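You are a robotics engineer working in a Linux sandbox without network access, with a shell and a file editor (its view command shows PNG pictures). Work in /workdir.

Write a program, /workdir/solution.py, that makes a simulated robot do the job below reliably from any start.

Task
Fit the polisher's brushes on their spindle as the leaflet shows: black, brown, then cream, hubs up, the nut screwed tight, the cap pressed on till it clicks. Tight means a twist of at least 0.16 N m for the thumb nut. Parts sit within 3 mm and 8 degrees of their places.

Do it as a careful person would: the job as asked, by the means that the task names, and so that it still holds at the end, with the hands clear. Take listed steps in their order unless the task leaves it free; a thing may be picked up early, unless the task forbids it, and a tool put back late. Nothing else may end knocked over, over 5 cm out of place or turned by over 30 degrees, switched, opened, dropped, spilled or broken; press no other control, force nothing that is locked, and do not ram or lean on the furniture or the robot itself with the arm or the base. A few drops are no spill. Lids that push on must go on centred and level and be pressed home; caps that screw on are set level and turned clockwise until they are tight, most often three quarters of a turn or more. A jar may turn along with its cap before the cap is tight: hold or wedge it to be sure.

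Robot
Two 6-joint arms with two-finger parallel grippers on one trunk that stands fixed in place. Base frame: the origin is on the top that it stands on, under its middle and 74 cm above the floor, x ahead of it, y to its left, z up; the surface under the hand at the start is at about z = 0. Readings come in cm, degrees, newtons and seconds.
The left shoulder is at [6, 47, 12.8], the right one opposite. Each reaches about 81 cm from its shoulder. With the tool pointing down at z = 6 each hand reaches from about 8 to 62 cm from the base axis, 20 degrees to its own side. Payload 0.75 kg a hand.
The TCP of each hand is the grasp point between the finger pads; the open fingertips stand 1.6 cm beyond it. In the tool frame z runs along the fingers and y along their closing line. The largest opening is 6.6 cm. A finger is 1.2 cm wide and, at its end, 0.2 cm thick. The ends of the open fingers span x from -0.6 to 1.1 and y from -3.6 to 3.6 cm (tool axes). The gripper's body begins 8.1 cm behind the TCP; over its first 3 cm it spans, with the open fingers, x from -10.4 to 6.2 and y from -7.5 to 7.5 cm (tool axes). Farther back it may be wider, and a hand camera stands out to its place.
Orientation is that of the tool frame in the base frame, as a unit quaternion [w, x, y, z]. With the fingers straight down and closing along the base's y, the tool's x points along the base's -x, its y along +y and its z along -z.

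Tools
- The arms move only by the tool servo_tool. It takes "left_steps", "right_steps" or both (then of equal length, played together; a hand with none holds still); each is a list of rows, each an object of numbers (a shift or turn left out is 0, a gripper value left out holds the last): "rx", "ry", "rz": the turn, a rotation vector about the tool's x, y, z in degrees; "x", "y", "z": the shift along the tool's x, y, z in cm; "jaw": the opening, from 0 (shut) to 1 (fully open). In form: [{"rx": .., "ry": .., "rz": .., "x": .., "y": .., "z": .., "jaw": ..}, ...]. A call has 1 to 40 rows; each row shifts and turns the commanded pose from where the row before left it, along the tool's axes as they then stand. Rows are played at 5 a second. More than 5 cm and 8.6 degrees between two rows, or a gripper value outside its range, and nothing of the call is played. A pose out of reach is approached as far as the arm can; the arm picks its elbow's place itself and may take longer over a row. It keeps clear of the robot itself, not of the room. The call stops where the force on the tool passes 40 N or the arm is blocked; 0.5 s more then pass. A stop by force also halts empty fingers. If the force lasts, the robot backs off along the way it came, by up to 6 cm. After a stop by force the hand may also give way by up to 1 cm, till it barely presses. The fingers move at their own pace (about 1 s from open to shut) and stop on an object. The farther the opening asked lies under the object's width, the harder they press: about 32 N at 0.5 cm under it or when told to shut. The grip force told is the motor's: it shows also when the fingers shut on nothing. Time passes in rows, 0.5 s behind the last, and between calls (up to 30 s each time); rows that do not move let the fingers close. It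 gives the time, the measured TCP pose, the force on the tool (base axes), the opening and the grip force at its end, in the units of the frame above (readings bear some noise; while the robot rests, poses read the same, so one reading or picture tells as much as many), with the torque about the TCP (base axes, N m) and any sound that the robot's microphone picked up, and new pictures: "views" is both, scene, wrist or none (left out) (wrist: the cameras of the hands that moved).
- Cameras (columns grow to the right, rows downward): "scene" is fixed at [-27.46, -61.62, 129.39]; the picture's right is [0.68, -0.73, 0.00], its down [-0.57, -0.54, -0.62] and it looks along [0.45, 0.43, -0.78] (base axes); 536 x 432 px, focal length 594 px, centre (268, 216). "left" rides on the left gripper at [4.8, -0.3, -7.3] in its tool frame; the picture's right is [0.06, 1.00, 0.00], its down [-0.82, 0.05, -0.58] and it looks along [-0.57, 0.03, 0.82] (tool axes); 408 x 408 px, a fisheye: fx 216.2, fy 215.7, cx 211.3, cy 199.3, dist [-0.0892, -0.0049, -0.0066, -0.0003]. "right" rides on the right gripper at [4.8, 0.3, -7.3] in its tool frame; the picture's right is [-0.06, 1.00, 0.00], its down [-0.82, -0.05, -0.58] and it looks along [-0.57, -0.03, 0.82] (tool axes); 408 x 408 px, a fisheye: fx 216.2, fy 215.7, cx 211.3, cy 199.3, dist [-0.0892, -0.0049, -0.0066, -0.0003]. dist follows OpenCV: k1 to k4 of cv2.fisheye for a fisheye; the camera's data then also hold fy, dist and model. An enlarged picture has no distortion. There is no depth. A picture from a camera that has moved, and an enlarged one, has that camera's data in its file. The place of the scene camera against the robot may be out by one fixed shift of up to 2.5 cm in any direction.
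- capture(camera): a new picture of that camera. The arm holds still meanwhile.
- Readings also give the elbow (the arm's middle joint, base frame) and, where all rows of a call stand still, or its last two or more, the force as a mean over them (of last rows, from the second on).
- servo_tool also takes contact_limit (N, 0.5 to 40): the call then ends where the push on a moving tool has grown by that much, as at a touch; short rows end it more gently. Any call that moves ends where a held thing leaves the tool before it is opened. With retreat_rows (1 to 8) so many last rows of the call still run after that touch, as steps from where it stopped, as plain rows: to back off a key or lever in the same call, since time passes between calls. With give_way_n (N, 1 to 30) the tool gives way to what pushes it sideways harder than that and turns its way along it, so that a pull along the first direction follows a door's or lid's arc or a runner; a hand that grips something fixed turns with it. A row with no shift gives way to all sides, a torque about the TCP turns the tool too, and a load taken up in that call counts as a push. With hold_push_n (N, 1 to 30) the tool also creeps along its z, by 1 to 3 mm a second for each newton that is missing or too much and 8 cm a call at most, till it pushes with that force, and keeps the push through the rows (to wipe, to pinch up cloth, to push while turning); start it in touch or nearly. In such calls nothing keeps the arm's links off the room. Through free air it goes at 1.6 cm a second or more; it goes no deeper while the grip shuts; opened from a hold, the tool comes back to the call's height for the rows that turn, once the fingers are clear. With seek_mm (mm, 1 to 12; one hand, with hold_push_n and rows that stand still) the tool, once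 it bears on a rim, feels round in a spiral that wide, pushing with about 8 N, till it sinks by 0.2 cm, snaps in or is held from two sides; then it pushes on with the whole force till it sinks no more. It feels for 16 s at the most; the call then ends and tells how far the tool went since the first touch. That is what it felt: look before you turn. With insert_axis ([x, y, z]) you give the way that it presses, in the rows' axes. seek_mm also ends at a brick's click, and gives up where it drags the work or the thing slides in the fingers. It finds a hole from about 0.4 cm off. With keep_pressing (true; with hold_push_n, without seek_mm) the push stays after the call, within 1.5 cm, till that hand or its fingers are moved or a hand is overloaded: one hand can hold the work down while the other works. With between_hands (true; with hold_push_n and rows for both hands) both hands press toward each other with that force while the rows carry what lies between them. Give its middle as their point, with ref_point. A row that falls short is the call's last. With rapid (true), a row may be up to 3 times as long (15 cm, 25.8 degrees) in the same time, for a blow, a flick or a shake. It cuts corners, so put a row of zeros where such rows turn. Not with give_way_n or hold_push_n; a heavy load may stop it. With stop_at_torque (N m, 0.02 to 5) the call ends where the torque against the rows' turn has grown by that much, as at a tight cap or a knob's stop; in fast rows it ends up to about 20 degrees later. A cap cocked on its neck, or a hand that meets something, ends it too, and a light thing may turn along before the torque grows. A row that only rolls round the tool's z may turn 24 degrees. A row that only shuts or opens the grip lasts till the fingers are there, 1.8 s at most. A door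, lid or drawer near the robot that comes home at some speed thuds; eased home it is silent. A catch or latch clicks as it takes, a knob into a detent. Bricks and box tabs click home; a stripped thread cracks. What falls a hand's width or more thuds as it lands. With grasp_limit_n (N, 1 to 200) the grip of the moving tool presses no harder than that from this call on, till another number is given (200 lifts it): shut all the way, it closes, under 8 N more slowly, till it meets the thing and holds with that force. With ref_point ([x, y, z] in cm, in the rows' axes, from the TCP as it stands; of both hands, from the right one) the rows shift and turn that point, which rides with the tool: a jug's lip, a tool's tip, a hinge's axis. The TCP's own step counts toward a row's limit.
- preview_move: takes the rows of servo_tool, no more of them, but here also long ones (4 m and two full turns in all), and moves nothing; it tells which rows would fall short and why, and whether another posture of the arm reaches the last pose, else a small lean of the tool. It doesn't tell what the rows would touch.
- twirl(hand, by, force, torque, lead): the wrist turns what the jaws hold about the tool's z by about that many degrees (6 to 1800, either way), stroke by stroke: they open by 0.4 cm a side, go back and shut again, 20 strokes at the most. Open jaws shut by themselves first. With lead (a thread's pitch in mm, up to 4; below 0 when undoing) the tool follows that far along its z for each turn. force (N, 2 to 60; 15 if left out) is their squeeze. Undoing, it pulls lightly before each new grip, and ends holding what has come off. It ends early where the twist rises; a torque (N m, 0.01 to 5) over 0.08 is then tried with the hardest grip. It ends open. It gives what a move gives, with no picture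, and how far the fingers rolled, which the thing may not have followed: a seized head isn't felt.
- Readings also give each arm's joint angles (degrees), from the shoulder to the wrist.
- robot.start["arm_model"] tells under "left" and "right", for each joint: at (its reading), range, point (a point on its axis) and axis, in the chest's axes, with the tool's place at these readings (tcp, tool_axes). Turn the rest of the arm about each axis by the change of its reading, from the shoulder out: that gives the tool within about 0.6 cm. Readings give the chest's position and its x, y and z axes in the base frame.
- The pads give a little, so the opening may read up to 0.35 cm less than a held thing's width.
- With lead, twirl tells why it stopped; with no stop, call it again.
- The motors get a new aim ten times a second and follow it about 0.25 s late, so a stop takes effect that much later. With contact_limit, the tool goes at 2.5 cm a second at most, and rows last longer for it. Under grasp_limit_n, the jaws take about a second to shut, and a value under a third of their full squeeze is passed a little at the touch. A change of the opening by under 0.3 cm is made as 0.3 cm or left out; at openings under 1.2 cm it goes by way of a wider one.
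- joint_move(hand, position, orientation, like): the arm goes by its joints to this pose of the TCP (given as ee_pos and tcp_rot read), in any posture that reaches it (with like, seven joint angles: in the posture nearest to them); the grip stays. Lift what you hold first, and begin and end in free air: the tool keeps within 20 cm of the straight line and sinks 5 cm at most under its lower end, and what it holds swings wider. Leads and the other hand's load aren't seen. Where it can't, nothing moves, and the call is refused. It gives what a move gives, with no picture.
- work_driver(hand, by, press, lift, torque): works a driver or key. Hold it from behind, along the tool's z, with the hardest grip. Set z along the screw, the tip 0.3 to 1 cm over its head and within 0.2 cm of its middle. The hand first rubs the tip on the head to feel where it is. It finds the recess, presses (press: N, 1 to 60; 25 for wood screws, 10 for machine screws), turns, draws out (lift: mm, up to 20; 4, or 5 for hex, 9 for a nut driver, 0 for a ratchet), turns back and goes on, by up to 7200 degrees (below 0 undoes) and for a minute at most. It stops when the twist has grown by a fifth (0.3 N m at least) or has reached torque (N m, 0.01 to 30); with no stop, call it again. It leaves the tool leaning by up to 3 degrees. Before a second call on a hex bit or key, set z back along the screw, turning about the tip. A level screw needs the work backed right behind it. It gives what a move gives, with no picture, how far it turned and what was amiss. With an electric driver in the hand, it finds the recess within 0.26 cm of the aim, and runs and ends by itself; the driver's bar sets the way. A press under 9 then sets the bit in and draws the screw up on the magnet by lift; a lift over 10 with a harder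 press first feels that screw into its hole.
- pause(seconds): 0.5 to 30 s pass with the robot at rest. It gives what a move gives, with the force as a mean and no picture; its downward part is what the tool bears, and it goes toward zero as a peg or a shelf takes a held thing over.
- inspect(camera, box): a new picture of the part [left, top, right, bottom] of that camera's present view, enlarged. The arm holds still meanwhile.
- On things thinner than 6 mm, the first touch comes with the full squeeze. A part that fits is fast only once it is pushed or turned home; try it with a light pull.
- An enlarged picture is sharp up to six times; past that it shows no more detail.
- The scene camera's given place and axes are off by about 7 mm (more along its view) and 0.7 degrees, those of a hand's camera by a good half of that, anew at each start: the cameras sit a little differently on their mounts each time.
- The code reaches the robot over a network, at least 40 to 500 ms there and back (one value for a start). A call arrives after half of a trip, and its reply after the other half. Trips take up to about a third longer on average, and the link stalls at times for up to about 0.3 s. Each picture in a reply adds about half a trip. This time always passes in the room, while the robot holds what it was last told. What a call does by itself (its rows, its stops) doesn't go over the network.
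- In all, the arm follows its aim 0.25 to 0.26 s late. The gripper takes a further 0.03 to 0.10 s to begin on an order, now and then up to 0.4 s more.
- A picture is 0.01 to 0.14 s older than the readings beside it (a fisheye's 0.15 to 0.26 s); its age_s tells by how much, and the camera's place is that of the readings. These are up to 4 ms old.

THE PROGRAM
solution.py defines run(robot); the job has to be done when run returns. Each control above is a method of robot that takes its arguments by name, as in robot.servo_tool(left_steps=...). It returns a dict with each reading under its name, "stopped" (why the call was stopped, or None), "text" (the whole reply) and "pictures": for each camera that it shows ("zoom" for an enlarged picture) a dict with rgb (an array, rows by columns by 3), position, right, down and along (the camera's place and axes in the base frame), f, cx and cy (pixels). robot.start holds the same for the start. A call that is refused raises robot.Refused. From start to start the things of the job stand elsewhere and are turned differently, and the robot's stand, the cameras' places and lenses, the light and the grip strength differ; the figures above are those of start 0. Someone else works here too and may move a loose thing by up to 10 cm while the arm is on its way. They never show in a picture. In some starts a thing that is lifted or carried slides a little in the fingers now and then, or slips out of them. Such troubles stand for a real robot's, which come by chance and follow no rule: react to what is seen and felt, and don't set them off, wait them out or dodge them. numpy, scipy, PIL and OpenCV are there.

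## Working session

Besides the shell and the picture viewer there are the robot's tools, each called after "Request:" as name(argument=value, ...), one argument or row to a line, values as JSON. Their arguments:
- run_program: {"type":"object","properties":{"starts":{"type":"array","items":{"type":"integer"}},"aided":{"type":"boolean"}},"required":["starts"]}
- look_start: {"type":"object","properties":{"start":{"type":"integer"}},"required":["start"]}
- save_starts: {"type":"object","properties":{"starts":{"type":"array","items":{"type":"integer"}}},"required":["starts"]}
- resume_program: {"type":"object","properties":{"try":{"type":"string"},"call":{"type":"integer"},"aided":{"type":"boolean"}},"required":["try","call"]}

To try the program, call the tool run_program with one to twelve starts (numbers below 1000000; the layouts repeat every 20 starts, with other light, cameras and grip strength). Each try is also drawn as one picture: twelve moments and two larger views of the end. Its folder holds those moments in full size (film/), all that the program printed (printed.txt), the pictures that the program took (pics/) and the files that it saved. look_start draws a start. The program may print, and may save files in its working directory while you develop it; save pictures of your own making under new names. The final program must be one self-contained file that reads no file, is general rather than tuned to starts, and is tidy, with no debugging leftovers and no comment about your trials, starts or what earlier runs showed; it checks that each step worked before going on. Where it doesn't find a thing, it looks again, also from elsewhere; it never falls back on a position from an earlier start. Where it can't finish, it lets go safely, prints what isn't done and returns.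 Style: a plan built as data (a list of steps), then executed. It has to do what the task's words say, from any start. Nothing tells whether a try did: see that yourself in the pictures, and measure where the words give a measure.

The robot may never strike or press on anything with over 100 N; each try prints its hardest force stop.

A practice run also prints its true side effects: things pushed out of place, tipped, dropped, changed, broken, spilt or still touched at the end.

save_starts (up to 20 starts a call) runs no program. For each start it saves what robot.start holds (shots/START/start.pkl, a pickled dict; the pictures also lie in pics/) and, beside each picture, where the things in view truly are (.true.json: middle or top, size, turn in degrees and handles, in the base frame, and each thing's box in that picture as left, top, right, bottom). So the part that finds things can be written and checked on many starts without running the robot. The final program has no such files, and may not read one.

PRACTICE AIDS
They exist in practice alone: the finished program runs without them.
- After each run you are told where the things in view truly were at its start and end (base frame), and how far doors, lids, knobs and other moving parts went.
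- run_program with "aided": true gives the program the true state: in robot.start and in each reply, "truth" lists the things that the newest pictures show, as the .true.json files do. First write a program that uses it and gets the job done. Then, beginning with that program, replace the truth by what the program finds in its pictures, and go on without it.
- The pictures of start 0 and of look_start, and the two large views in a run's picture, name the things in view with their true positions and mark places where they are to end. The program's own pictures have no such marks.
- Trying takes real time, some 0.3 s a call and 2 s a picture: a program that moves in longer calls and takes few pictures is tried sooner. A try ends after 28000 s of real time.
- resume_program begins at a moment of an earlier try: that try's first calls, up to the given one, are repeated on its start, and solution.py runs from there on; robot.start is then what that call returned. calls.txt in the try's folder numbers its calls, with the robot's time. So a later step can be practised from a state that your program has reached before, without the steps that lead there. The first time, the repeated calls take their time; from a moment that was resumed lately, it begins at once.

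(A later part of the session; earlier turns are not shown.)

```bash
cd /workdir && cat src/b_vision.py
```

```text
# ---------------------------------------------------------------- the parts
# radius, height: of the whole part. grip: the diameter that the fingers take; level: how high they take it.
# size, light, red, yellow: the range of its blob's radius and of its colour against the table's (log ratios).

Kind = namedtuple('Kind', 'name radius height grip level hexagon size light red yellow')
FLANGE = Kind('flange', 2.5, 0.9, 5.0, 0.95, True, (1.8, 2.8), (-0.35, 0.7), (0.02, 0.25), (-0.3, 0.02))
BLACK = Kind('black brush', 5.2, 3.6, 3.8, 3.3, True, (4.5, 5.9), (-3.0, -1.0), (0.0, 0.33), (-0.25, 0.15))
BROWN = Kind('brown brush', 5.2, 3.6, 3.8, 3.3, True, (4.5, 5.9), (-1.6, -0.4), (0.35, 0.95), (0.1, 0.6))
CREAM = Kind('cream brush', 5.2, 3.6, 3.8, 3.3, True, (4.5, 5.9), (-0.4, 0.5), (0.05, 0.38), (-0.12, 0.3))
SPACER = Kind('spacer', 1.5, 1.2, 3.0, 1.0, True, (1.3, 2.1), (-1.2, 0.1), (0.45, 2.0), (-0.25, 0.2))
BEARING = Kind('bearing', 1.52, 0.9, 3.0, 0.95, False, (0.85, 1.6), (-1.5, 0.1), (-0.3, 0.2), (-0.9, -0.1))
NUT = Kind('thumb nut', 1.7, 1.4, 3.4, 1.0, False, (1.3, 2.1), (-1.2, 0.4), (0.06, 0.6), (0.15, 1.6))
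CAP = Kind('cap', 0.93, 1.6, 1.9, 1.05, False, (0.6, 1.3), (-3.0, -0.95), (-0.4, 0.25), (-0.3, 0.4))
PLATE = Kind('spindle', 7.9, 0.35, 0.0, 0.0, False, (3.9, 5.1), (-1.5, -0.3), (0.22, 1.0), (-0.3, 0.02))
TIP = Kind('tip', 0.5, 21.8, 0.0, 0.0, False, None, None, None, None)
STACK = (FLANGE, BLACK, SPACER, BROWN, SPACER, CREAM, FLANGE, BEARING, NUT, CAP)
KINDS = (FLANGE, BLACK, BROWN, CREAM, SPACER, BEARING, NUT, CAP, PLATE)
BRUSHES = (BLACK, BROWN, CREAM)
ONE_WAY_UP = (*BRUSHES, CAP)
PLATE_SPANS = (4.5, 6.5)
SEAT = 3.0              # the height at which the stack begins
HEXAGON_TOP = 17.9      # where the shaft's six-sided length ends

# ---------------------------------------------------------------- pictures

CELL = 0.25
GRID = np.stack(np.broadcast_arrays(np.arange(-12, 84, CELL)[:, None], np.arange(-88, 88, CELL), 0.0), -1)


def circle(radius, height=0.0, count=36):
    angles = np.arange(count) * 2 * np.pi / count
    return np.stack([radius * np.cos(angles), radius * np.sin(angles), np.full(count, height)], 1)


def drums(kind):
    """A part as cylinders on its axis, each as (radius, bottom, top)."""
    if kind in BRUSHES:
        return [(5.25, 0.0, 2.25), (1.9, 2.25, kind.height)]
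    return [(kind.radius, 0.0, 1.15), (0.69, 1.15, kind.height)] if kind is CAP else [(kind.radius, 0.0, kind.height)]


def hull(kind, margin=0.0):
    return np.vstack([circle(radius + margin, end, 16) for radius, *ends in drums(kind) for end in ends])


def at_cells(field, points):
    """The values of a field over GRID under these points."""
    cells = np.rint((np.asarray(points)[..., :2] - GRID[0, 0, :2]) / CELL).astype(int)
    cells = np.clip(cells, 0, np.array(GRID.shape[:2]) - 1)
    return field[cells[..., 0], cells[..., 1]]


class View:
    """A picture, as its light, redness and yellowness, with its lens and its camera's pose."""

    def __init__(self, picture):
        red, green, blue = np.moveaxis(np.log(picture['rgb'] + 8.0).astype(np.float32), -1, 0)
        self.image = np.stack([(red + green + blue) / 3, red - green, green - blue], -1)
        axes = np.array([picture['right'], picture['down'], picture['along']]).T
        self.pose = pose_from(picture['position'], Rotation.from_matrix(axes))
        self.focal = np.array([picture['f'], picture.get('fy', picture['f'])])
        self.middle = np.array([picture['cx'], picture['cy']])
        self.lens = [*picture['dist'][::-1], 1.0] if picture.get('model') == 'fisheye' else None

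    def project(self, points):
        local = (np.asarray(points) - self.pose[:3, 3]) @ self.pose[:3, :3]
        if self.lens is None:
            return local[..., :2] / np.maximum(local[..., 2:], 1e-3) * self.focal + self.middle
        off = np.linalg.norm(local[..., :2], axis=-1, keepdims=True) + 1e-9
        angle = np.minimum(np.arctan2(off, local[..., 2:]), 1.35)
        return local[..., :2] / off * angle * np.polyval(self.lens, angle ** 2) * self.focal + self.middle

    def sample(self, points, image=None):
        """The picture's colours (or another image's values) at a table of points."""
        pixels = self.project(points).astype(np.float32)
        return cv2.remap(self.image if image is None else image, pixels, None, cv2.INTER_LINEAR)

    def blank(self, mask, points):
        """Clears a mask over the picture where the body that these points enclose shows."""
        cv2.fillConvexPoly(mask, cv2.convexHull(self.project(points).astype(np.int32)), 0)

    def ray(self, point):
        """The direction to a point, in the camera's axes."""
        local = (point - self.pose[:3, 3]) @ self.pose[:3, :3]
        return local / np.linalg.norm(local)


def smooth(field, width):
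    small = cv2.resize(field.astype(np.float32), None, fx=0.25, fy=0.25, interpolation=cv2.INTER_AREA)
    return cv2.resize(cv2.GaussianBlur(small, (0, 0), width / CELL / 4), field.shape[1::-1])


def greenness(colour):
    """A measure that neither the light's strength nor its warmth changes."""
    return (colour[..., 2] - colour[..., 1]) / 2


def from_above(view, clear):
    """Over GRID: the colour against the table's, which cells the view shows without glare, and which are bare table."""
    points = GRID + UP
    colour = view.sample(points)
    way = view.pose[:3, 3] - points
    shown = (view.sample(points, clear) > 0.99) & (np.hypot(way[..., 0], way[..., 1]) < 1.5 * way[..., 2])
    likely = shown & (greenness(colour) > 0.055) & (colour[..., 1] < 0.05) & (colour[..., 0] > 4)
    if likely.sum() < 400:
        return colour, shown & False, likely & False
    usual = np.median(colour[likely], 0)
    table = shown & (abs(colour - usual) < (0.6, 0.09, 0.15)).all(-1)
    for _ in range(2):
        around = usual + smooth((colour - usual) * table[..., None], 4) / (smooth(table, 4)[..., None] + 0.02)
        table = shown & (abs(colour - around + (0.225, 0, 0)) < (0.375, 0.05, 0.12)).all(-1)
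    shown &= greenness(around) > 0.045
    return colour - around, shown, table & shown & (greenness(colour) > 0.4 * greenness(around))


def misfit(kind, shade):
    """How far a colour lies outside a part's range, in units of what shading may do to it."""
    low, high = np.transpose([kind.light, kind.red, kind.yellow])
    return np.linalg.norm((shade - np.clip(shade, low, high)) / (0.6, 0.15, 0.2))


def find_blobs(colour, shown, table):
    """The round patches on the table that have the size and colour of a part, as (kind, place)."""
    labels, _ = ndimage.label(table | ~shown)
    solid = (labels == 0) | (np.bincount(labels.ravel()) < 3 / CELL ** 2)[labels]
    depth = cv2.GaussianBlur(cv2.distanceTransform(solid.astype(np.uint8), cv2.DIST_L2, cv2.DIST_MASK_PRECISE), (0, 0), 1)
    blobs = []
    for cell in np.argwhere((depth > 2) & (depth == ndimage.maximum_filter(depth, 7))):
        place, size = GRID[tuple(cell)], depth[tuple(cell)] * CELL
        if not at_cells(shown, place + circle(size + 0.7)).all():
            continue
        around = at_cells(table, place + circle(1.25 * size + 0.9)).mean()
        shade = np.median([at_cells(colour, place + circle(share * size)) for share in (0.5, 0.65, 0.8)], (0, 1))
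        for kind in KINDS:
            low, high = np.transpose([kind.size, kind.light, kind.red, kind.yellow])
            if (np.all((low < [size, *shade]) & ([size, *shade] < high)) and around > (0.2 if kind is PLATE else 0.55)
                    and all(other is not kind or distance(spot, place) > size for other, spot in blobs)):
                blobs.append((kind, place))
                break
    return blobs


# ---------------------------------------------------------------- fitting outlines to pictures
# An outline is a stack of short pieces of edge, each given by its two ends, with the part's foot at the origin.

def pieces(points):
    return np.stack([points[:-1], points[1:]], 1)


def rim(radius, height, facing=None):
    """A circular edge; with facing, only its half toward that side."""
    points = circle(radius, height, 288)
    edge = np.stack([points[::8], points[1::8]], 1)
    return edge if facing is None else edge[edge[:, 0, :2] @ facing[:2] > 0.15 * radius * np.linalg.norm(facing[:2])]


def polygon(spans, height):
    """A polygon's edge. spans: the distances of its sides from the middle."""
    normals = circle(1.0, count=len(spans))
    along = np.cross(UP, normals) * (np.roll(spans, 1) * math.tan(math.pi / len(spans)))[:, None]
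    middles = normals * np.array(spans)[:, None] + height * UP
    return np.concatenate([pieces(np.linspace(middle - way, middle + way, 7)) for middle, way in zip(middles, 0.95 * along)])


def flanks(radius, bottom, top, facing, count=8):
    """The two sides of an upright cylinder."""
    across = radius * np.cross(UP, facing) / np.linalg.norm(facing[:2])
    return np.concatenate([pieces(side * across + np.linspace(bottom, top, count + 1)[:, None] * UP) for side in (1, -1)])


def outline(kind, eye, bore=None, hub_only=False):
    """The edges of a part that show from the eye, which is given in the part's axes."""
    top = kind.height
    if kind is PLATE:
        return np.concatenate([polygon(PLATE_SPANS * 2, top), rim(1.25, SEAT)])
    if kind is TIP:
        return np.concatenate([rim(0.4, top), rim(0.5, top - 0.2, eye), flanks(0.5, 19.3, 21.4, eye), rim(0.5, 19.0, eye)])
    if kind is CAP:
        edges = [rim(0.69, top), rim(kind.radius, 0.0), flanks(kind.radius, 0.0, 0.9, eye), rim(0.525, 0.0)]
    else:
        face = top if eye[2] > top / 2 else 0.0
        edges = [rim(0.66 if kind.hexagon else 0.525, face) if bore is None else bore]
        edges += [rim(1.236, face), rim(0.785, face)] * (kind is BEARING) + [rim(1.88, face)] * (kind in BRUSHES and face < top)
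        for radius, bottom, end in drums(kind)[-1 if hub_only else 0:]:
            edges += [rim(radius - 0.045, end), rim(radius, bottom + 0.045)]
            edges += [flanks(radius, bottom, end, eye, 4)] * bool(abs(eye[2]) < 0.4 * np.linalg.norm(eye[:2]))
    edges = np.concatenate(edges)
    ways = eye - edges[:, :1]
    probes = edges[:, :1] + np.geomspace(0.15, 10.0, 24)[:, None] * ways / np.linalg.norm(ways, axis=-1, keepdims=True)
    hidden = [(np.hypot(probes[..., 0], probes[..., 1]) < radius - 0.01) & (bottom < probes[..., 2]) & (probes[..., 2] < end)
              for radius, bottom, end in drums(kind)]
    return edges[~np.any(hidden, (0, 2))]


def contrasts(view, edges, poses, blur):
    """For each pose and piece of edge: how much the picture changes across it and along it, within blur (cm)."""
    reach = max(blur * view.focal[0] / np.linalg.norm(poses[0, :3, 3] + edges.mean((0, 1)) @ poses[0, :3, :3].T - view.pose[:3, 3]), 1.0)
    image = cv2.GaussianBlur(view.image, (0, 0), 0.45 * reach)
    ends = view.project(edges.reshape(-1, 3) @ poses[:, :3, :3].transpose(0, 2, 1) + poses[:, None, :3, 3]).astype(np.float32)
    middles, along = (ends[:, 1::2] + ends[:, ::2]) / 2, ends[:, 1::2] - ends[:, ::2]
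    along *= reach / (np.hypot(along[..., :1], along[..., 1:]) + 1e-6)
    changes = [cv2.remap(image, middles + way, None, cv2.INTER_LINEAR, borderMode=cv2.BORDER_REPLICATE)
               - cv2.remap(image, middles - way, None, cv2.INTER_LINEAR, borderMode=cv2.BORDER_REPLICATE)
               for way in (along[..., ::-1] * np.float32([1, -1]), along)]
    return [np.sqrt(np.einsum('pec,pec->pe', change, change)) for change in changes]


def best_poses(looks, pose, moves, counts, blur):
    """Of the poses up to so many moves away, those that suit the pictures better than their neighbours, the best first."""
    steps = np.array(list(itertools.product(*(range(-count, count + 1) for count in counts)))) @ moves
    poses = pose @ pose_from(steps[:, :3], Rotation.from_rotvec(steps[:, 3:], degrees=True))
    scores = np.zeros(len(poses))
    for (view, edges), first in itertools.product(looks, range(0, len(poses), 2000)):
        across, along = contrasts(view, edges, poses[first:first + 2000], blur)
        scores[first:first + 2000] += (np.sqrt(across) - 0.5 * np.sqrt(along)).mean(1)
    peaks = scores == ndimage.maximum_filter(scores.reshape(2 * np.array(counts) + 1), 3).ravel()
    return poses[peaks][np.argsort(-scores[peaks])]


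def fit(looks, pose, moves, blur, counts=None, tries=1):
    """Moves the pose till the edges lie on those in the pictures. Gives that pose, and how well they do (0 to 1).

    looks: pairs of a view and the edges that it should show.
    moves: shifts and turns (degrees) in the pose's axes, each worth about blur (cm) in the picture.
    counts: how many of each to try at first, either way. tries: how many of the best to follow up.
    """
    view, edges = looks[0]
    pixel = np.linalg.norm(apply(pose, edges.mean((0, 1))) - view.pose[:3, 3]) / view.focal[0]
    moves, near, results = np.array(moves), [2 if len(moves) < 4 else 1] * len(moves), []
    for pose in best_poses(looks, pose, moves, counts or near, blur)[:tries]:
        share = 0.7
        while share * blur > (0.1 if len(looks) == 1 else 1.5) * pixel:
            pose = best_poses(looks, pose, share * moves, near, share * blur)[0]
            share *= 0.7
        across, along = np.hstack([np.vstack(contrasts(*look, pose[None], 2 * pixel)) for look in looks])
        results.append((pose, np.mean((across - along) / (across + along + 0.03))))
    return max(results, key=lambda result: result[1])


def look_of(view, kind, pose, **options):
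    return view, outline(kind, eye_of(view, pose), **options)


def eye_of(view, pose):
    return apply(inv(pose), view.pose[:3, 3])


def level_moves(pose, size):
    return size * np.hstack([pose[:2, :3], np.zeros((2, 3))])


def moves_toward(eye, kind, size):
    """Steps across and along the line of sight from a part's top to the eye, each worth size in the picture."""
    along = eye - kind.height * UP
    across = np.cross(UP, along) / np.linalg.norm(along[:2])
    steps = [across, np.cross(along, across) / np.linalg.norm(along), 1.4 * along / kind.grip]
    return size * np.hstack([steps, np.zeros((3, 3))])


def swing_move(axis, height, angle):
    """A turn (radians) about an axis that crosses the part's own at this height."""
    return np.r_[np.cross(height * UP, angle * axis), np.degrees(angle * axis)]


def fit_standing(view, kind, place):
    """The pose of a part that stands on the table near place."""
    eye = view.pose[:3, 3]
    pose = shift((eye + (place + UP - eye) * (eye[2] - min(kind.height, 2.4) / 2) / (eye[2] - 1)) * (1, 1, 0))
    blur, looks = 0.15 + 0.06 * kind.radius, [look_of(view, kind, pose)]
    if kind is PLATE:
        return fit(looks, pose, [*level_moves(pose, blur), 5 * np.eye(6)[5]], blur, (2, 2, 18), 3)[0]
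    return fit(looks, pose, level_moves(pose, blur), blur)[0]


def fit_close(view, kind, pose):
    """The pose of a part from a close view and a guess, its height included, and how well it fits."""
    looks = [look_of(view, kind, pose, hub_only=pose[2, 2] > 0.9)]
    pose = fit(looks, pose, level_moves(pose, 0.08), 0.08, (12, 12), 3)[0]
    return fit(looks, pose, moves_toward(eye_of(view, pose), kind, 0.02), 0.04)


def fit_tip(view, place, reach):
    """Where the spindle's tip shows, at most reach from above place, and how well it fits."""
    count, pose = round(reach / 0.06), shift(place)
    pose, quality = fit([look_of(view, TIP, pose)], pose, level_moves(pose, 0.06), 0.06, (count, count), 12)
    return apply(pose, TIP.height * UP), quality


def fit_held(view, kind, pose, closing):
    """The pose of a part in the fingers, from a guess, and how well it fits. It may have swung about their closing line."""
    def moves(size):
        return [*moves_toward(eye_of(view, pose), kind, size), swing_move(closing @ pose[:3, :3], kind.height, 2 * size / kind.grip)]

    bore, turns = None, []
    pose = fit([look_of(view, kind, pose, hub_only=True)], pose, moves(0.08), 0.08, (2, 12, 1, round(3.5 * kind.grip)), 6)[0]
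    if kind.hexagon:
        bore, turns = polygon([0.625] * 6, kind.height), [1.5 * np.eye(6)[5]]
        pose = fit([(view, bore)], pose, [4 * np.eye(6)[5]], 0.04, (8,))[0]
    return fit([look_of(view, kind, pose, bore=bore, hub_only=True)], pose, moves(0.02) + turns, 0.03)


def fit_height(view, kind, place, lowest, highest):
    """The height at which a part's foot shows on the spindle at place, and how well it fits."""
    pose = shift(place + (lowest + highest) / 2 * UP)
    eye = eye_of(view, pose)
    edges, across = outline(kind, eye, hub_only=True), moves_toward(eye, kind, 1.0)[0]
    behind_shaft = (edges[:, 0, :2] @ eye[:2] < 0) & (abs(edges[:, 0] @ across[:3]) < 0.8)
    pose, quality = fit([(view, edges[~behind_shaft])], pose, [0.06 * across, 0.08 * np.eye(6)[2]], 0.06,
                        (3, math.ceil((highest - lowest) / 0.16)), 4)
    return pose[2, 3], quality


def fit_fallen(views, kind, place, reach):
    """The pose of a part that has come to rest any way up within reach of place, and how well it fits."""
    def refined(pose, moves, *options):
        pose = fit([look_of(view, kind, pose) for view in views], pose, moves, blur, *options)[0]
        qualities = [fit([look_of(view, kind, pose)], pose, moves_toward(eye_of(view, pose), kind, 0.06)[:2], 0.06,
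                         [2 + round(kind.radius / 2)] * 2, 2)[1] for view in views]
        return pose, np.mean(qualities) - 0.05 * (tilt_of(pose) > 0.01)

    blur, results = 0.12 + 0.03 * kind.radius, []
    rests = [(0, 0)] + [(heading, 90) for heading in range(0, 360 if kind in ONE_WAY_UP else 180, 15)]
    for heading, tilt in rests + [(0, 180)] * (kind in ONE_WAY_UP):
        pose = turn(2, math.radians(heading)) @ turn(1, math.radians(tilt)) @ shift(-kind.height / 2 * UP)
        pose = shift(place - apply(pose, hull(kind))[:, 2].min() * UP) @ pose
        results.append(refined(pose, level_moves(pose, blur), [math.ceil(reach / blur)] * 2, 2))
    swings = [swing_move(axis, kind.height / 2, blur / kind.radius) for axis in np.eye(3)[:2]]
    results.sort(key=lambda result: -result[1])
    leaning = [refined(pose, [*blur * np.eye(6)[:3], *swings], (2, 2, 2, 3, 3)) for pose, _ in results[:4]]
    return max([results[0]] + [(pose, quality - 0.05) for pose, quality in leaning], key=lambda result: result[1])
```

```bash
cd /workdir && cat src/c_arm.py
```

```text
# ---------------------------------------------------------------- an arm

GRIP = np.array([0.1, 0.0, 1.0])            # the point between the pads that takes a part
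FINGERTIP = np.array([0.85, 0.0, 1.6])      # the fingertips' edge that is lowest when the tool leans
CAMERA = np.array([4.8, 0.0, -7.3])
OPEN = 6.6
CRUISE = 31.0                               # at this height the hand and its load pass over everything
# How far the readings may be out: the joints (degrees), the arm's base and the camera (cm), the camera's axes (degrees).
ERROR_SPREAD = np.array([0.8, 0.4, 0.4, 2.5, 1.5, 2.5, 0.5, 0.3, 0.2, 0.3, 0.3, 0.5, 0.4, 0.4, 0.4])
JOINT_STEP = np.radians([3.5, 3.5, 4, 7, 7, 7])
JOINT_STILL = np.radians([0.06, 0.06, 0.1, 0.2, 0.15, 0.5])


class Trouble(Exception):
    """Something didn't go as it should."""


class Stopped(Trouble):
    """A move ended before its goal."""


def joint_line(start, end):
    count = max(1, math.ceil(np.max(abs(end - start) / JOINT_STEP)))
    return start + np.arange(1, count + 1)[:, None] / count * (end - start)


def rows_along(poses):
    """The rows that lead from the first of these poses through the others."""
    return [dict(zip(('x', 'y', 'z', 'rx', 'ry', 'rz'), map(float, [*(inv(a) @ b)[:3, 3], *angle_between(a, b)])))
            for a, b in zip(poses, poses[1:])]


class Arm:
    """Moves one hand by its true pose: the readings' errors and the joints' friction are allowed for."""

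    def __init__(self, robot, side):
        self.robot, self.side, self.reply = robot, side, robot.start
        self.errors = np.zeros(len(ERROR_SPREAD))
        # How far each joint's aim has to lead it when it goes down and when it goes up, and which it did last.
        self.slack = np.radians([[-0.2, -1.4, -0.8, -0.4, -0.3, -0.3], [0.2, -0.2, -0.1, 0.4, 0.2, 0.3]])
        self.rising = np.zeros(6, int)
        self.wide = self.tag(View(robot.start['pictures'][side]))
        self.clear = None
        self.cruise = CRUISE
        self.sounds = []
        self.anchor(self.reading())

    def read(self, name):
        return np.array(self.reply[f'{self.side}_{name}'])

    def reading(self):
        return pose_from(self.read('ee_pos'), Rotation.from_quat(np.roll(self.read('tcp_rot'), -1)))

    def joints(self):
        return inverse(self.side, self.reading())

    def true_pose(self, joints):
        return shift(self.errors[6:9]) @ forward(self.side, joints + np.radians(self.errors[:6]))

    def pose(self):
        return self.true_pose(self.joints())

    def solve(self, poses):
        """The joint readings at which the tool truly has these poses."""
        return inverse(self.side, shift(-self.errors[6:9]) @ poses) - np.radians(self.errors[:6])

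    def camera_pose(self, joints, mount):
        error = pose_from(CAMERA + self.errors[9:12], Rotation.from_rotvec(self.errors[12:], degrees=True))
        return self.true_pose(joints) @ error @ shift(-CAMERA) @ mount

    def tag(self, view):
        """Notes how the arm stood for this view, and gives it its camera's true pose."""
        view.arm, view.joints, view.mount = self, self.joints(), inv(self.reading()) @ view.pose
        view.pose = self.camera_pose(view.joints, view.mount)
        return view

    def look(self):
        return self.tag(View(self.robot.capture(camera=self.side)['pictures'][self.side]))

    def close_up(self, point, radius):
        """An enlarged view of what lies within radius of a point."""
        self.wide.pose = self.camera_pose(self.joints(), self.wide.mount)
        size = self.wide.image.shape[0]
        half = np.clip(self.wide.focal[0] * radius / np.linalg.norm(point - self.wide.pose[:3, 3]), 34, 150)
        middle = np.clip(self.wide.project(point), half + 1, size - half - 1)
        box = [int(edge) for edge in (*(middle - half), *(middle + half))]
        return self.tag(View(self.robot.inspect(camera=self.side, box=box)['pictures']['zoom']))

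    def anchor(self, aim):
        """Sets the arm's aim outright, near where it stands: rows only add to it, and so their errors add up."""
        self.aim = aim
        with contextlib.suppress(self.robot.Refused):
            self.reply = self.robot.joint_move(hand=self.side, position=aim[:3, 3].tolist(),
                                               orientation=np.roll(Rotation.from_matrix(aim[:3, :3]).as_quat(), 1).tolist(),
                                               like=self.read('joint angles').tolist())

    def play(self, rows, **options):
        for first in range(0, len(rows), 40):
            self.reply = self.robot.servo_tool(**{f'{self.side}_steps': rows[first:first + 40]}, **options)
            self.sounds.append(str(self.reply.get('heard')))
            stopped = self.reply['stopped'] or ('a pose is out of reach' if 'out of reach' in self.reply['text'] else '')
            if 'force' in stopped or 'torque' in stopped:
                self.aim = self.reading()
            elif stopped:
                self.anchor(self.reading())
            if stopped:
                raise Stopped(stopped)

    def relax(self):
        """Takes the strain off the arm by aiming where it stands."""
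        aim, self.aim = self.aim, self.reading()
        self.play(rows_along([aim, *line(aim, self.aim)]))

    def steer(self, path, free=True, push=0.0, **options):
        """Goes through these joint angles. free: in the air, where a miss shows the friction. push: N downward."""
        last, aims = self.joints(), [self.aim]
        for joints in path:
            moving = abs(joints - last) > JOINT_STILL
            self.rising, last = np.where(moving, joints > last, self.rising), np.where(moving, joints, last)
            lead = self.slack[self.rising, range(6)] - push * jacobian(self.side, joints, GRIP)[2] / 100 / STIFFNESS
            aims.extend(line(aims[-1], forward(self.side, joints + lead), 4.5, 8.0))
        self.aim = aims[-1]
        self.play(rows_along(aims) + [{'x': 0.0}], **options)
        if free:
            lesson = np.clip(0.25 * (path[-1] - self.joints()), -0.0025, 0.0025)
            self.slack += lesson
            self.slack[self.rising, range(6)] += lesson

    def move(self, pose, step=2.0, **options):
        self.steer(self.solve(line(self.pose(), pose, step)), **options)

    def travel(self, pose):
        self.steer(joint_line(self.joints(), self.solve(pose)))

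    def settle(self, pose, tolerance=0.1, tries=5):
        """Moves to a pose and corrects till the grip point is there. Gives what is left of the miss."""
        for _ in range(tries):
            self.move(pose, 1.0)
            miss = np.linalg.norm(apply(pose, GRIP) - apply(self.pose(), GRIP))
            if miss < tolerance:
                break
        return miss

    def overhead(self, pose):
        """The poses from this one up to cruising height: drawn in where the arm is too short, and not leaning back."""
        grip, shares = apply(pose, GRIP), np.linspace(0, 1, 9)[1:]
        outward = shift(grip) @ turn(2, math.radians(bearing(self.side, grip)))
        local = inv(outward) @ pose
        back = max(math.atan2(-local[0, 2], -local[2, 2]), 0.0)
        poses = shift(shares[:, None] * max(self.cruise - grip[2], 0.0) * UP) @ outward @ turn(1, -shares * back) @ local
        wrists = poses[:, :3, 3] - HAND * poses[:, :3, 2] - SHOULDER[self.side]
        out = np.hypot(wrists[:, 0], wrists[:, 1])
        excess = np.maximum(out - np.sqrt(58.0 ** 2 - wrists[:, 2] ** 2), 0)
        return shift(-wrists * (1, 1, 0) * (excess / out)[:, None]) @ poses

    def rise(self):
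        if apply(self.pose(), GRIP)[2] < self.cruise - 1.5:
            self.steer(self.solve(self.overhead(self.pose())))

    def come_down_to(self, pose):
        """Goes over everything to above this pose, and down to it."""
        self.rise()
        poses = self.overhead(pose)
        self.steer(np.vstack([joint_line(self.joints(), self.solve(poses[-1])), self.solve(poses[-2::-1]), self.solve(pose)]))

    def place_at(self, angle, reach, height):
        """A place by its bearing from the shoulder (degrees, outward positive), its reach and its height."""
        angle = math.radians(angle) * np.sign(SHOULDER[self.side][1])
        return np.array([*(SHOULDER[self.side][:2] + reach * np.array([math.cos(angle), math.sin(angle)])), height])

    def facing(self, place, swing, lean, point=GRIP):
        """The tool at a place, leaning away from the shoulder but swung round by that many degrees."""
        return tool_pose(place, bearing(self.side, place) + swing, lean, point)

    def park(self):
        place = self.place_at(20, 28, CRUISE + 2)
        if np.linalg.norm(apply(self.pose(), GRIP) - place) > 2:
            self.come_down_to(self.facing(place, 0, 10))

    def nearest(self, pose):
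        """This pose, or one like it that keeps within the joints' ranges."""
        return self.true_pose(np.clip(self.solve(pose), JOINT_LOW + 0.03, JOINT_HIGH - 0.03))

    def reaches(self, poses):
        joints = self.solve(poses)
        return np.all((JOINT_LOW < joints) & (joints < JOINT_HIGH)) and np.abs(np.diff(joints, axis=0)).max() < 0.8

    def allows(self, poses):
        """Whether the robot finds these poses clear of itself."""
        joints = self.solve(poses)
        path = np.vstack([np.linspace(self.joints(), joints[0], 12)[1:], joints[1:]])
        rows = rows_along([self.aim, *forward(self.side, path)])
        return 'every row is in reach' in self.robot.preview_move(**{f'{self.side}_steps': rows})['text']

    def open(self, width=OPEN):
        self.play([{'jaw': min(width / OPEN, 1.0)}])

    def shut(self, force):
        self.play([{'jaw': 0.0}, {'x': 0.0}], grasp_limit_n=force)

    def holds(self, width):
        return -0.45 < self.read('gripper_width') - width < 0.2 and self.read('gripper_force') > 3
```

```bash
cd /workdir && cat src/d_bench.py
```

```text
# ---------------------------------------------------------------- the bench

Sighting = namedtuple('Sighting', 'view kind ray')
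# The poses of the tool, of the part, and of the part in the shut fingers; the direction in which the tool leaves,
# and all its poses on the way there.
Grasp = namedtuple('Grasp', 'pose part held away way')
LEANS = (-40, 50)       # the gripper keeps off the table between these leans
MARGINS = (1.5, 0.9, 0.4, 0.0)
SWINGS = sorted(range(-152, 153, 8), key=abs)
LEVEL = 10              # up to this tilt a part counts as upright
# Boxes round the gripper's body in the tool's axes: the rail, the motor, two cameras and the wrist.
BODY = (((-2.5, 3.0), (-7.5, 7.5), (-10.2, -7.3)), ((-4.0, 2.0), (-3.2, 3.2), (-16.0, -8.5)),
        ((-11.0, -4.0), (-2.7, 2.7), (-13.7, -9.3)), ((3.0, 6.3), (-1.5, 1.5), (-9.6, -7.0)),
        ((-4.0, 4.0), (-4.0, 4.0), (-24.0, -16.0)))


@functools.lru_cache
def hand_points(opening):
    """Points that fill the gripper, in the tool's axes."""
    boxes = list(BODY)
    for z in np.linspace(1.6, -7.3, 12):
        taper = min((1.6 - z) / 6.6, 1.0)
        for side in (1, -1):
            across = side * opening / 2, side * (opening / 2 + 0.3 + 2.0 * taper)
            boxes.append(((-0.4 - 2.6 * taper, 1.0 + 2.0 * taper), across, (z, z)))
    return np.array([point for box in boxes for point in itertools.product(
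        *(np.linspace(a, b, math.ceil(abs(b - a) / 1.8) + 1) for a, b in box))])


def forearm_points(arm, poses):
    """Points on the forearm's underside at these poses of the tool."""
    links = chain(arm.side, arm.solve(poses))
    axis = np.linspace(links[2][:, :3, 3], links[4][:, :3, 3], 14)
    return axis[:, :, None] + np.vstack([circle(3.5, -2.5, 8), circle(1.5, -4.0, 4)])


def approach(pose, away):
    """The poses of the tool just short of a grasp, and back from there where it looks at the part."""
    near = shift(3.0 * away) @ pose
    return near, near @ shift(-5.0 * UP)


def flipped(kind, pose):
    return pose @ shift(kind.height * UP) @ turn(1, math.pi)


def by_faces(held):
    """Whether a part with this pose in the tool's axes has its faces, not its sides, toward the fingers."""
    return abs(held[1, 2]) > 0.7


def width_of(kind, held):
    return drums(kind)[0][2] if by_faces(held) else kind.grip


def opening_for(kind, held=np.eye(4)):
    return min(width_of(kind, held) + (2.0 if by_faces(held) else 1.6), OPEN)


def face_point(kind, inward):
    """Where, in its own axes, a disc is taken by its faces when the fingers point this way."""
    radius, _, thickness = drums(kind)[0]
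    return thickness / 2 * UP - max(radius - 1.7, 0.6) * inward * (1, 1, 0) / np.linalg.norm(inward[:2])


def gripped(kind, held):
    """The pose in the tool's axes that a part takes once the fingers have shut on it."""
    if not by_faces(held):
        return shift((0.0, -apply(held, kind.level * UP)[1], 0.0)) @ held
    square = turn(0, -math.copysign(math.pi / 2, held[1, 2]))
    return shift(GRIP) @ square @ shift(-face_point(kind, square[2, :3]))


def side_grips(kind, pose, headings):
    """The ways to take a fallen part by its sides, as (rank, the tool's pose, the part's)."""
    lowest = apply(pose, hull(kind))[:, 2].min() + 1.05
    for pose in [pose] + [flipped(kind, pose)] * (kind not in ONE_WAY_UP):
        point = np.maximum(apply(pose, kind.level * UP), (-np.inf, -np.inf, lowest))
        for lean, heading in itertools.product(range(LEANS[0], LEANS[1] + 1, 5), headings):
            tool = tool_pose(point, heading, lean, GRIP)
            slant = slant_of(inv(tool) @ pose)
            if abs(slant) < 62 or kind not in BRUSHES:
                yield round(abs(slant - 5) / 4), tool, pose


def face_grips(kind, pose):
    """The ways to take a fallen disc by its faces, as (rank, the tool's pose, the part's)."""
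    for heading, lean, roll in itertools.product(heading_of(pose, 2) + np.arange(0, 360, 10), range(-40, 56, 5), (0, 1, -1)):
        tool = tool_pose(0 * UP, heading, lean) @ turn(2, roll * math.pi / 2)
        axes = pose[:3, :3].T @ tool[:3, :3]
        if abs(axes[2, 0]) < 0.08 and abs(axes[2, 1]) > 0.8:
            place = apply(pose, face_point(kind, axes[:, 2]))
            yield 14 + 10 * abs(axes[2, 2]) + abs(lean - 20) / 20, shift(place) @ tool @ shift(-GRIP), pose


def grips_on(arm, kind, pose, leans):
    """The ways to take a part in this pose, as poses of the tool and the part, the best first."""
    if tilt_of(pose) < LEVEL:
        choices = sorted(itertools.product(SWINGS, leans), key=lambda choice: abs(choice[0]) + 4 * abs(choice[1] - leans[0]))
        return [(arm.facing(apply(pose, kind.level * UP), swing, lean), pose) for swing, lean in choices]
    if tilt_of(pose) < 180 - LEVEL:
        headings = heading_of(pose, 2) + np.array([0, 180])
    else:
        headings = bearing(arm.side, pose[:3, 3]) + np.array(SWINGS)
    grips = [*side_grips(kind, pose, headings), *(face_grips(kind, pose) if kind is not CAP else ())]
    return [grip[1:] for grip in sorted(grips, key=lambda grip: grip[0])]


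def resting(kind, held, spot, heading):
    """The tool's pose that has a held part on the table at spot, as nearly upright as the gripper can lean."""
    if by_faces(held):
        pose = tool_pose(spot, heading, LEANS[1]) @ turn(2, math.copysign(math.pi / 2, held[1, 2]))
    else:
        pose = tool_pose(spot, heading, np.clip(slant_of(held), *LEANS))
    points = apply(pose @ held, hull(kind))
    lowest = min(points[:, 2].min(), apply(pose, hand_points(opening_for(kind, held)))[:, 2].min())
    return shift((spot - points.mean(0)) * (1, 1, 0) - lowest * UP) @ pose


def seat_of(stack):
    """The height at which the next part sits on this stack."""
    return SEAT + sum(kind.height for kind in stack)


def finger_mask(views):
    """Where the hand camera's picture shows the room rather than the open fingers."""
    light = np.exp(np.sort([view.image[..., 0] for view in views], 0)[-2])
    rows, columns = light.shape
    labels, _ = ndimage.label(light > 0.6 * np.median(light[rows // 8:rows // 3, columns // 3:-columns // 3]))
    room = labels == np.bincount(labels[labels > 0]).argmax()
    return cv2.erode(room.astype(np.float32), np.ones((5, 5)), borderValue=0)


def place_of(sighting):
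    eye, way = sighting.view.pose[:3, 3], sighting.view.pose[:3, :3] @ sighting.ray
    return (eye + way * (sighting.kind.height - eye[2]) / way[2]) * (1, 1, 0)


def agreeing(sightings, kind, count, tolerance):
    """Up to count groups of sightings that put such a part at one place, each as (place, sightings)."""
    left, groups = [sighting for sighting in sightings if sighting.kind is kind], []
    while len(left) > 1 and len(groups) < count:
        places = np.array([place_of(sighting) for sighting in left])
        near = np.linalg.norm(places[:, None] - places, axis=-1) < tolerance
        members = near[near.sum(1).argmax()]
        if members.sum() < 2:
            break
        groups.append((np.median(places[members], 0), list(itertools.compress(left, members))))
        left = list(itertools.compress(left, ~members))
    return groups


def calibrate(arms, views, groups):
    """Finds the arms' errors at which the sightings of each group meet in one point. Gives those points."""
    sightings = [(sighting, index) for index, (_, members) in enumerate(groups) for sighting in members]
    heights = np.array([members[0].kind.height for _, members in groups])
    count = len(arms) * len(ERROR_SPREAD)

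    def misses(values):
        points, result = np.column_stack([values[count:].reshape(-1, 2), heights]), []
        for arm, errors in zip(arms, values[:count].reshape(len(arms), -1)):
            arm.errors = errors
            result.append(errors / ERROR_SPREAD)
            own = [(s.view.joints, s.view.mount, s.ray, points[index]) for s, index in sightings if s.view.arm is arm]
            if own:
                joints, mounts, rays, targets = map(np.array, zip(*own))
                cameras = arm.camera_pose(joints, mounts)
                ways = np.einsum('nij,ni->nj', cameras[:, :3, :3], targets - cameras[:, :3, 3])
                off = (ways / np.linalg.norm(ways, axis=1, keepdims=True) - rays) / 0.0014
                result.append((off * (1 + (off ** 2).sum(1, keepdims=True) / 4) ** -0.35).ravel())
        return np.concatenate(result)

    best = least_squares(misses, np.concatenate([arm.errors for arm in arms] + [place[:2] for place, _ in groups])).x
    misses(best)
    for view in views:
        view.pose = view.arm.camera_pose(view.joints, view.mount)
    return np.column_stack([best[count:].reshape(-1, 2), 0 * heights])


class Part:
    """A loose part, its pose when last seen, whether it is known to be there still, and how often it was sought in vain."""

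    def __init__(self, kind):
        self.kind, self.pose, self.found, self.sought = kind, None, False, 0

    @property
    def place(self):
        return apply(self.pose, self.kind.height / 2 * UP) * (1, 1, 0)


class Bench:
    """What is known of the table: the loose parts, the spindle with its stack, and the room left for a hand."""

    def __init__(self):
        self.loose = [Part(kind) for kind in STACK]
        self.stack = []
        self.spindle = None
        self.bare = np.zeros(GRID.shape[:2], bool)
        self.walls = None

    def missing(self):
        return [part for part in self.loose if not part.found]

    def others(self, part=None):
        return [other for other in self.loose if other.found and other is not part]

    def columns(self, stack):
        """The spindle and its stack as cylinders, each as (radius, bottom, top)."""
        return [(3.6, 0.0, SEAT), (1.2, SEAT, TIP.height + 0.6)] + [
            (radius, seat_of(stack[:k]) + bottom, seat_of(stack[:k]) + top) for k, kind in enumerate(stack) for radius, bottom, top in drums(kind)]

    def scan(self, view):
        """Maps a view onto the table. Notes the bare table, and which parts have left their places."""
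        clear, eye = view.arm.clear.copy(), view.pose[:3, 3]
        for radius, *ends in self.columns(self.stack)[1:] if self.spindle is not None else ():
            view.blank(clear, apply(self.spindle, np.vstack([circle(radius, end) for end in ends])))
        view.colour, view.shown, view.table = from_above(view, clear)
        self.bare |= view.table
        for part in self.others():
            ways = apply(part.pose, circle(0.55 * part.kind.radius, part.kind.height / 2)) - eye
            if at_cells(view.table, eye + ways * (1 - eye[2]) / np.minimum(ways[:, 2:], -1)).mean() > 0.7:
                part.found = False
        return view

    def sight(self, view):
        """The upright parts that a view shows on the table."""
        self.scan(view)
        return [Sighting(view, kind, view.ray(fit_standing(view, kind, place)[:3, 3] + kind.height * UP))
                for kind, place in find_blobs(view.colour, view.shown, view.table)]

    def take_stock(self, sightings):
        """Gives the parts the places where such parts were seen."""
        for kind in set(STACK):
            parts = [part for part in self.loose if part.kind is kind]
            for part, (place, _) in zip(parts, agreeing(sightings, kind, len(parts), 1.2)):
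                if all(distance(other.place, place) > kind.radius for other in self.others(part)):
                    part.pose, part.found = shift(place), True

    def strangers(self, views):
        """What these views show on the table that nothing known explains, as (place, reach, the parts that it may be)."""
        covered = []
        for view in views:
            clear = view.arm.clear.copy()
            for part in self.others():
                view.blank(clear, apply(part.pose, hull(part.kind, 0.3)))
            covered.append(view.shown & (view.sample(GRID + UP, clear) > 0.99))
        looks, bare = np.sum(covered, 0), np.sum([view.table for view in views], 0)
        near = np.min([np.linalg.norm(GRID - shoulder, axis=-1) for shoulder in SHOULDER.values()], 0) < 75
        strange = (looks > 1) & (bare <= 0.25 * looks) & near & ndimage.binary_fill_holes(self.bare)
        labels, count = ndimage.label(ndimage.binary_opening(strange & (self.heights(0.3, [], []) < 0), np.ones((3, 3))))
        results = []
        for cells in (labels == label for label in range(1, count + 1)):
            place, area = GRID[cells].mean(0), cells.sum() * CELL ** 2
            shade = np.median(np.vstack([view.colour[cells & seen] for view, seen in zip(views, covered)]), 0)
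            misfits = {part: misfit(part.kind, shade) for part in self.missing() if 0.1 < area / (math.pi * part.kind.radius ** 2) < 4}
            parts = [part for part in misfits if misfits[part] < 1]
            if parts:
                reach = 0.8 + 0.6 * np.linalg.norm(GRID[cells] - place, axis=1).max()
                apart = min(0.0 if part.pose is None else distance(part.place, place) for part in parts)
                results.append((min(misfits.values()) - 0.001 * area + 0.01 * apart, place, min(reach, 6.0), parts))
        return [result[1:] for result in sorted(results, key=lambda result: result[0])[:4 + len(self.missing())]]

    def perches(self):
        """The level tops that a falling part may have landed on, as (place, reach, the parts that may be there)."""
        tops = [(apply(self.spindle, PLATE.height * UP), PLATE_SPANS[1])]
        columns = self.columns(self.stack)[2:]
        for k, (radius, _, top) in enumerate(columns):
            if all(radius > above + 0.9 for above, _, _ in columns[k + 1:]) and radius > 2:
                tops.insert(0, (apply(self.spindle, top * UP), radius))
        tops += [(apply(part.pose, drums(part.kind)[0][2] * UP), part.kind.radius) for part in self.others() if part.kind in BRUSHES]
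        return [(place, reach, self.missing()) for place, reach in tops]

    def map_walls(self):
        """Takes what is neither bare table nor a part for the leaflet or a wall, which lean away from the robot."""
        blocked = ~self.bare & (GRID[..., 0] > 20)
        for place, radius in [(part.place, part.kind.radius) for part in self.others()] + [(self.spindle[:3, 3], PLATE.radius)]:
            blocked &= np.linalg.norm(GRID - place, axis=-1) > radius + 0.5
        blocked = ndimage.binary_opening(blocked, np.ones((13, 13)))
        labels, _ = ndimage.label(blocked)
        blocked &= (np.bincount(labels.ravel()) > 150 / CELL ** 2)[labels]
        depth = np.cumsum(np.maximum.accumulate(blocked, 0), 0) * CELL
        self.walls = np.minimum(3.0 * depth, 27.0).astype(np.float32)

    def heights(self, margin, parts, stack):
        """Over GRID, how high a hand has to keep to stay margin clear of these parts and of all that is fixed."""
        width = 2 * round((margin + 0.5) / CELL) + 1
        field = cv2.dilate(self.walls, cv2.getStructuringElement(cv2.MORPH_ELLIPSE, (width, width)))
        field[field == 0] = -0.3
        inside = (abs((GRID - self.spindle[:3, 3]) @ self.spindle[:3, :2]) < np.array(PLATE_SPANS) + margin).all(-1)
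        field[inside] = np.maximum(field[inside], PLATE.height - 0.1)
        columns = [(np.zeros(3), 5.5, 60.0)] + [(shoulder, 10.0, 3.0) for shoulder in SHOULDER.values()]
        columns += [(self.spindle[:3, 3], radius, top) for radius, _, top in self.columns(stack)]
        columns += [(apply(self.spindle, (3.3 * i, 5.3 * j, 0)), 0.9, 1.0) for i in (1, -1) for j in (1, -1)]
        for part in parts:
            for radius, *ends in drums(part.kind):
                points = apply(part.pose, np.vstack([circle(radius, end) for end in ends]))
                columns.append((points.mean(0), radius, points[:, 2].max()))
        for place, radius, height in columns:
            inside = np.hypot(GRID[:, :1, 0] - place[0], GRID[:1, :, 1] - place[1]) < radius + margin
            field[inside] = np.maximum(field[inside], height + 0.6 * margin - 0.1)
        return field

    def grasps(self, arm, kind, grips, others, stack, margins):
        """Of these grips on a part, the ones that the arm can come to and leave, those with the widest margin first."""
        for margin in margins:
            field = self.heights(margin, others, stack)
            for tool, pose in grips:
                away = UP if tilt_of(pose) < LEVEL else -tool[:3, 2]
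                near, back = approach(tool, away)
                if not arm.reaches(np.array([back, tool])):
                    continue
                way = np.array([*arm.overhead(back)[::-1], back, *line(back, near), *line(near, tool, 1.5)])
                if not arm.reaches(way):
                    continue
                held = gripped(kind, inv(tool) @ pose)
                hand, load = hand_points(opening_for(kind, held)), apply(held, hull(kind))
                points = [apply(step, hand) for step in way] + [apply(step, load) for step in way[:9]]
                points = np.vstack(points + [forearm_points(arm, way).reshape(-1, 3)])
                if np.all(points[:, 2] > at_cells(field, points)):
                    yield Grasp(tool, pose, held, away, way)

    def viewpoints(self, arm, place, offset):
        """Up to three poses at cruising height from which the hand's camera has a free view of a place, from different sides."""
        field, hand, swings = self.heights(0.0, [], self.stack), hand_points(OPEN), []
        height = CRUISE + 8.0 - place[2]
        for swing, slope, lean in itertools.product(offset + np.array([0, 60, -60, 30, -30, 90, -90, 120, -120]), (25, 40, 10), (0, 15, 30)):
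            heading = bearing(arm.side, place) + swing
            eye = place + apply(turn(2, math.radians(heading)), (-height * math.tan(math.radians(slope)), 0, height))
            pose = tool_pose(eye, heading, lean, CAMERA)
            points = np.vstack([np.linspace(place + 3 * UP, eye, 40), apply(pose, hand)])
            if (len(swings) < 3 and all(abs(swing - other) > 25 for other in swings) and -10 < slope - lean < 30
                    and arm.reaches(np.array([pose, pose])) and np.all((points[:, 2] > at_cells(field, points))[12:])
                    and arm.allows(pose[None])):
                swings.append(swing)
                yield pose

    def free_spots(self, kind, others, arms):
        """Bare places with room round them for this part that these arms reach with ease, the best first."""
        def room_in(cells):
            return ndimage.distance_transform_edt(np.pad(cells, 1))[1:-1:8, 1:-1:8].ravel() * CELL - kind.radius

        places, room = GRID[::8, ::8].reshape(-1, 3), room_in(self.bare & (self.heights(0.0, others, STACK) < 0))
        reach = np.array([np.linalg.norm(places[:, :2] - SHOULDER[arm.side][:2], axis=1) for arm in arms])
        apart = np.linalg.norm(places - self.spindle[:3, 3], axis=1) - kind.radius
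        score = (np.minimum(room, 5) + 0.2 * np.minimum(room_in(ndimage.binary_fill_holes(self.bare)), 16)
                 - 0.2 * abs(reach - 40).max(0) - 0.3 * np.maximum(14 - apart, 0) - 0.02 * apart)
        order = np.argsort(-score)
        return places[order[(room[order] > 1.2) & (reach[:, order].max(0) < 66)]]
```

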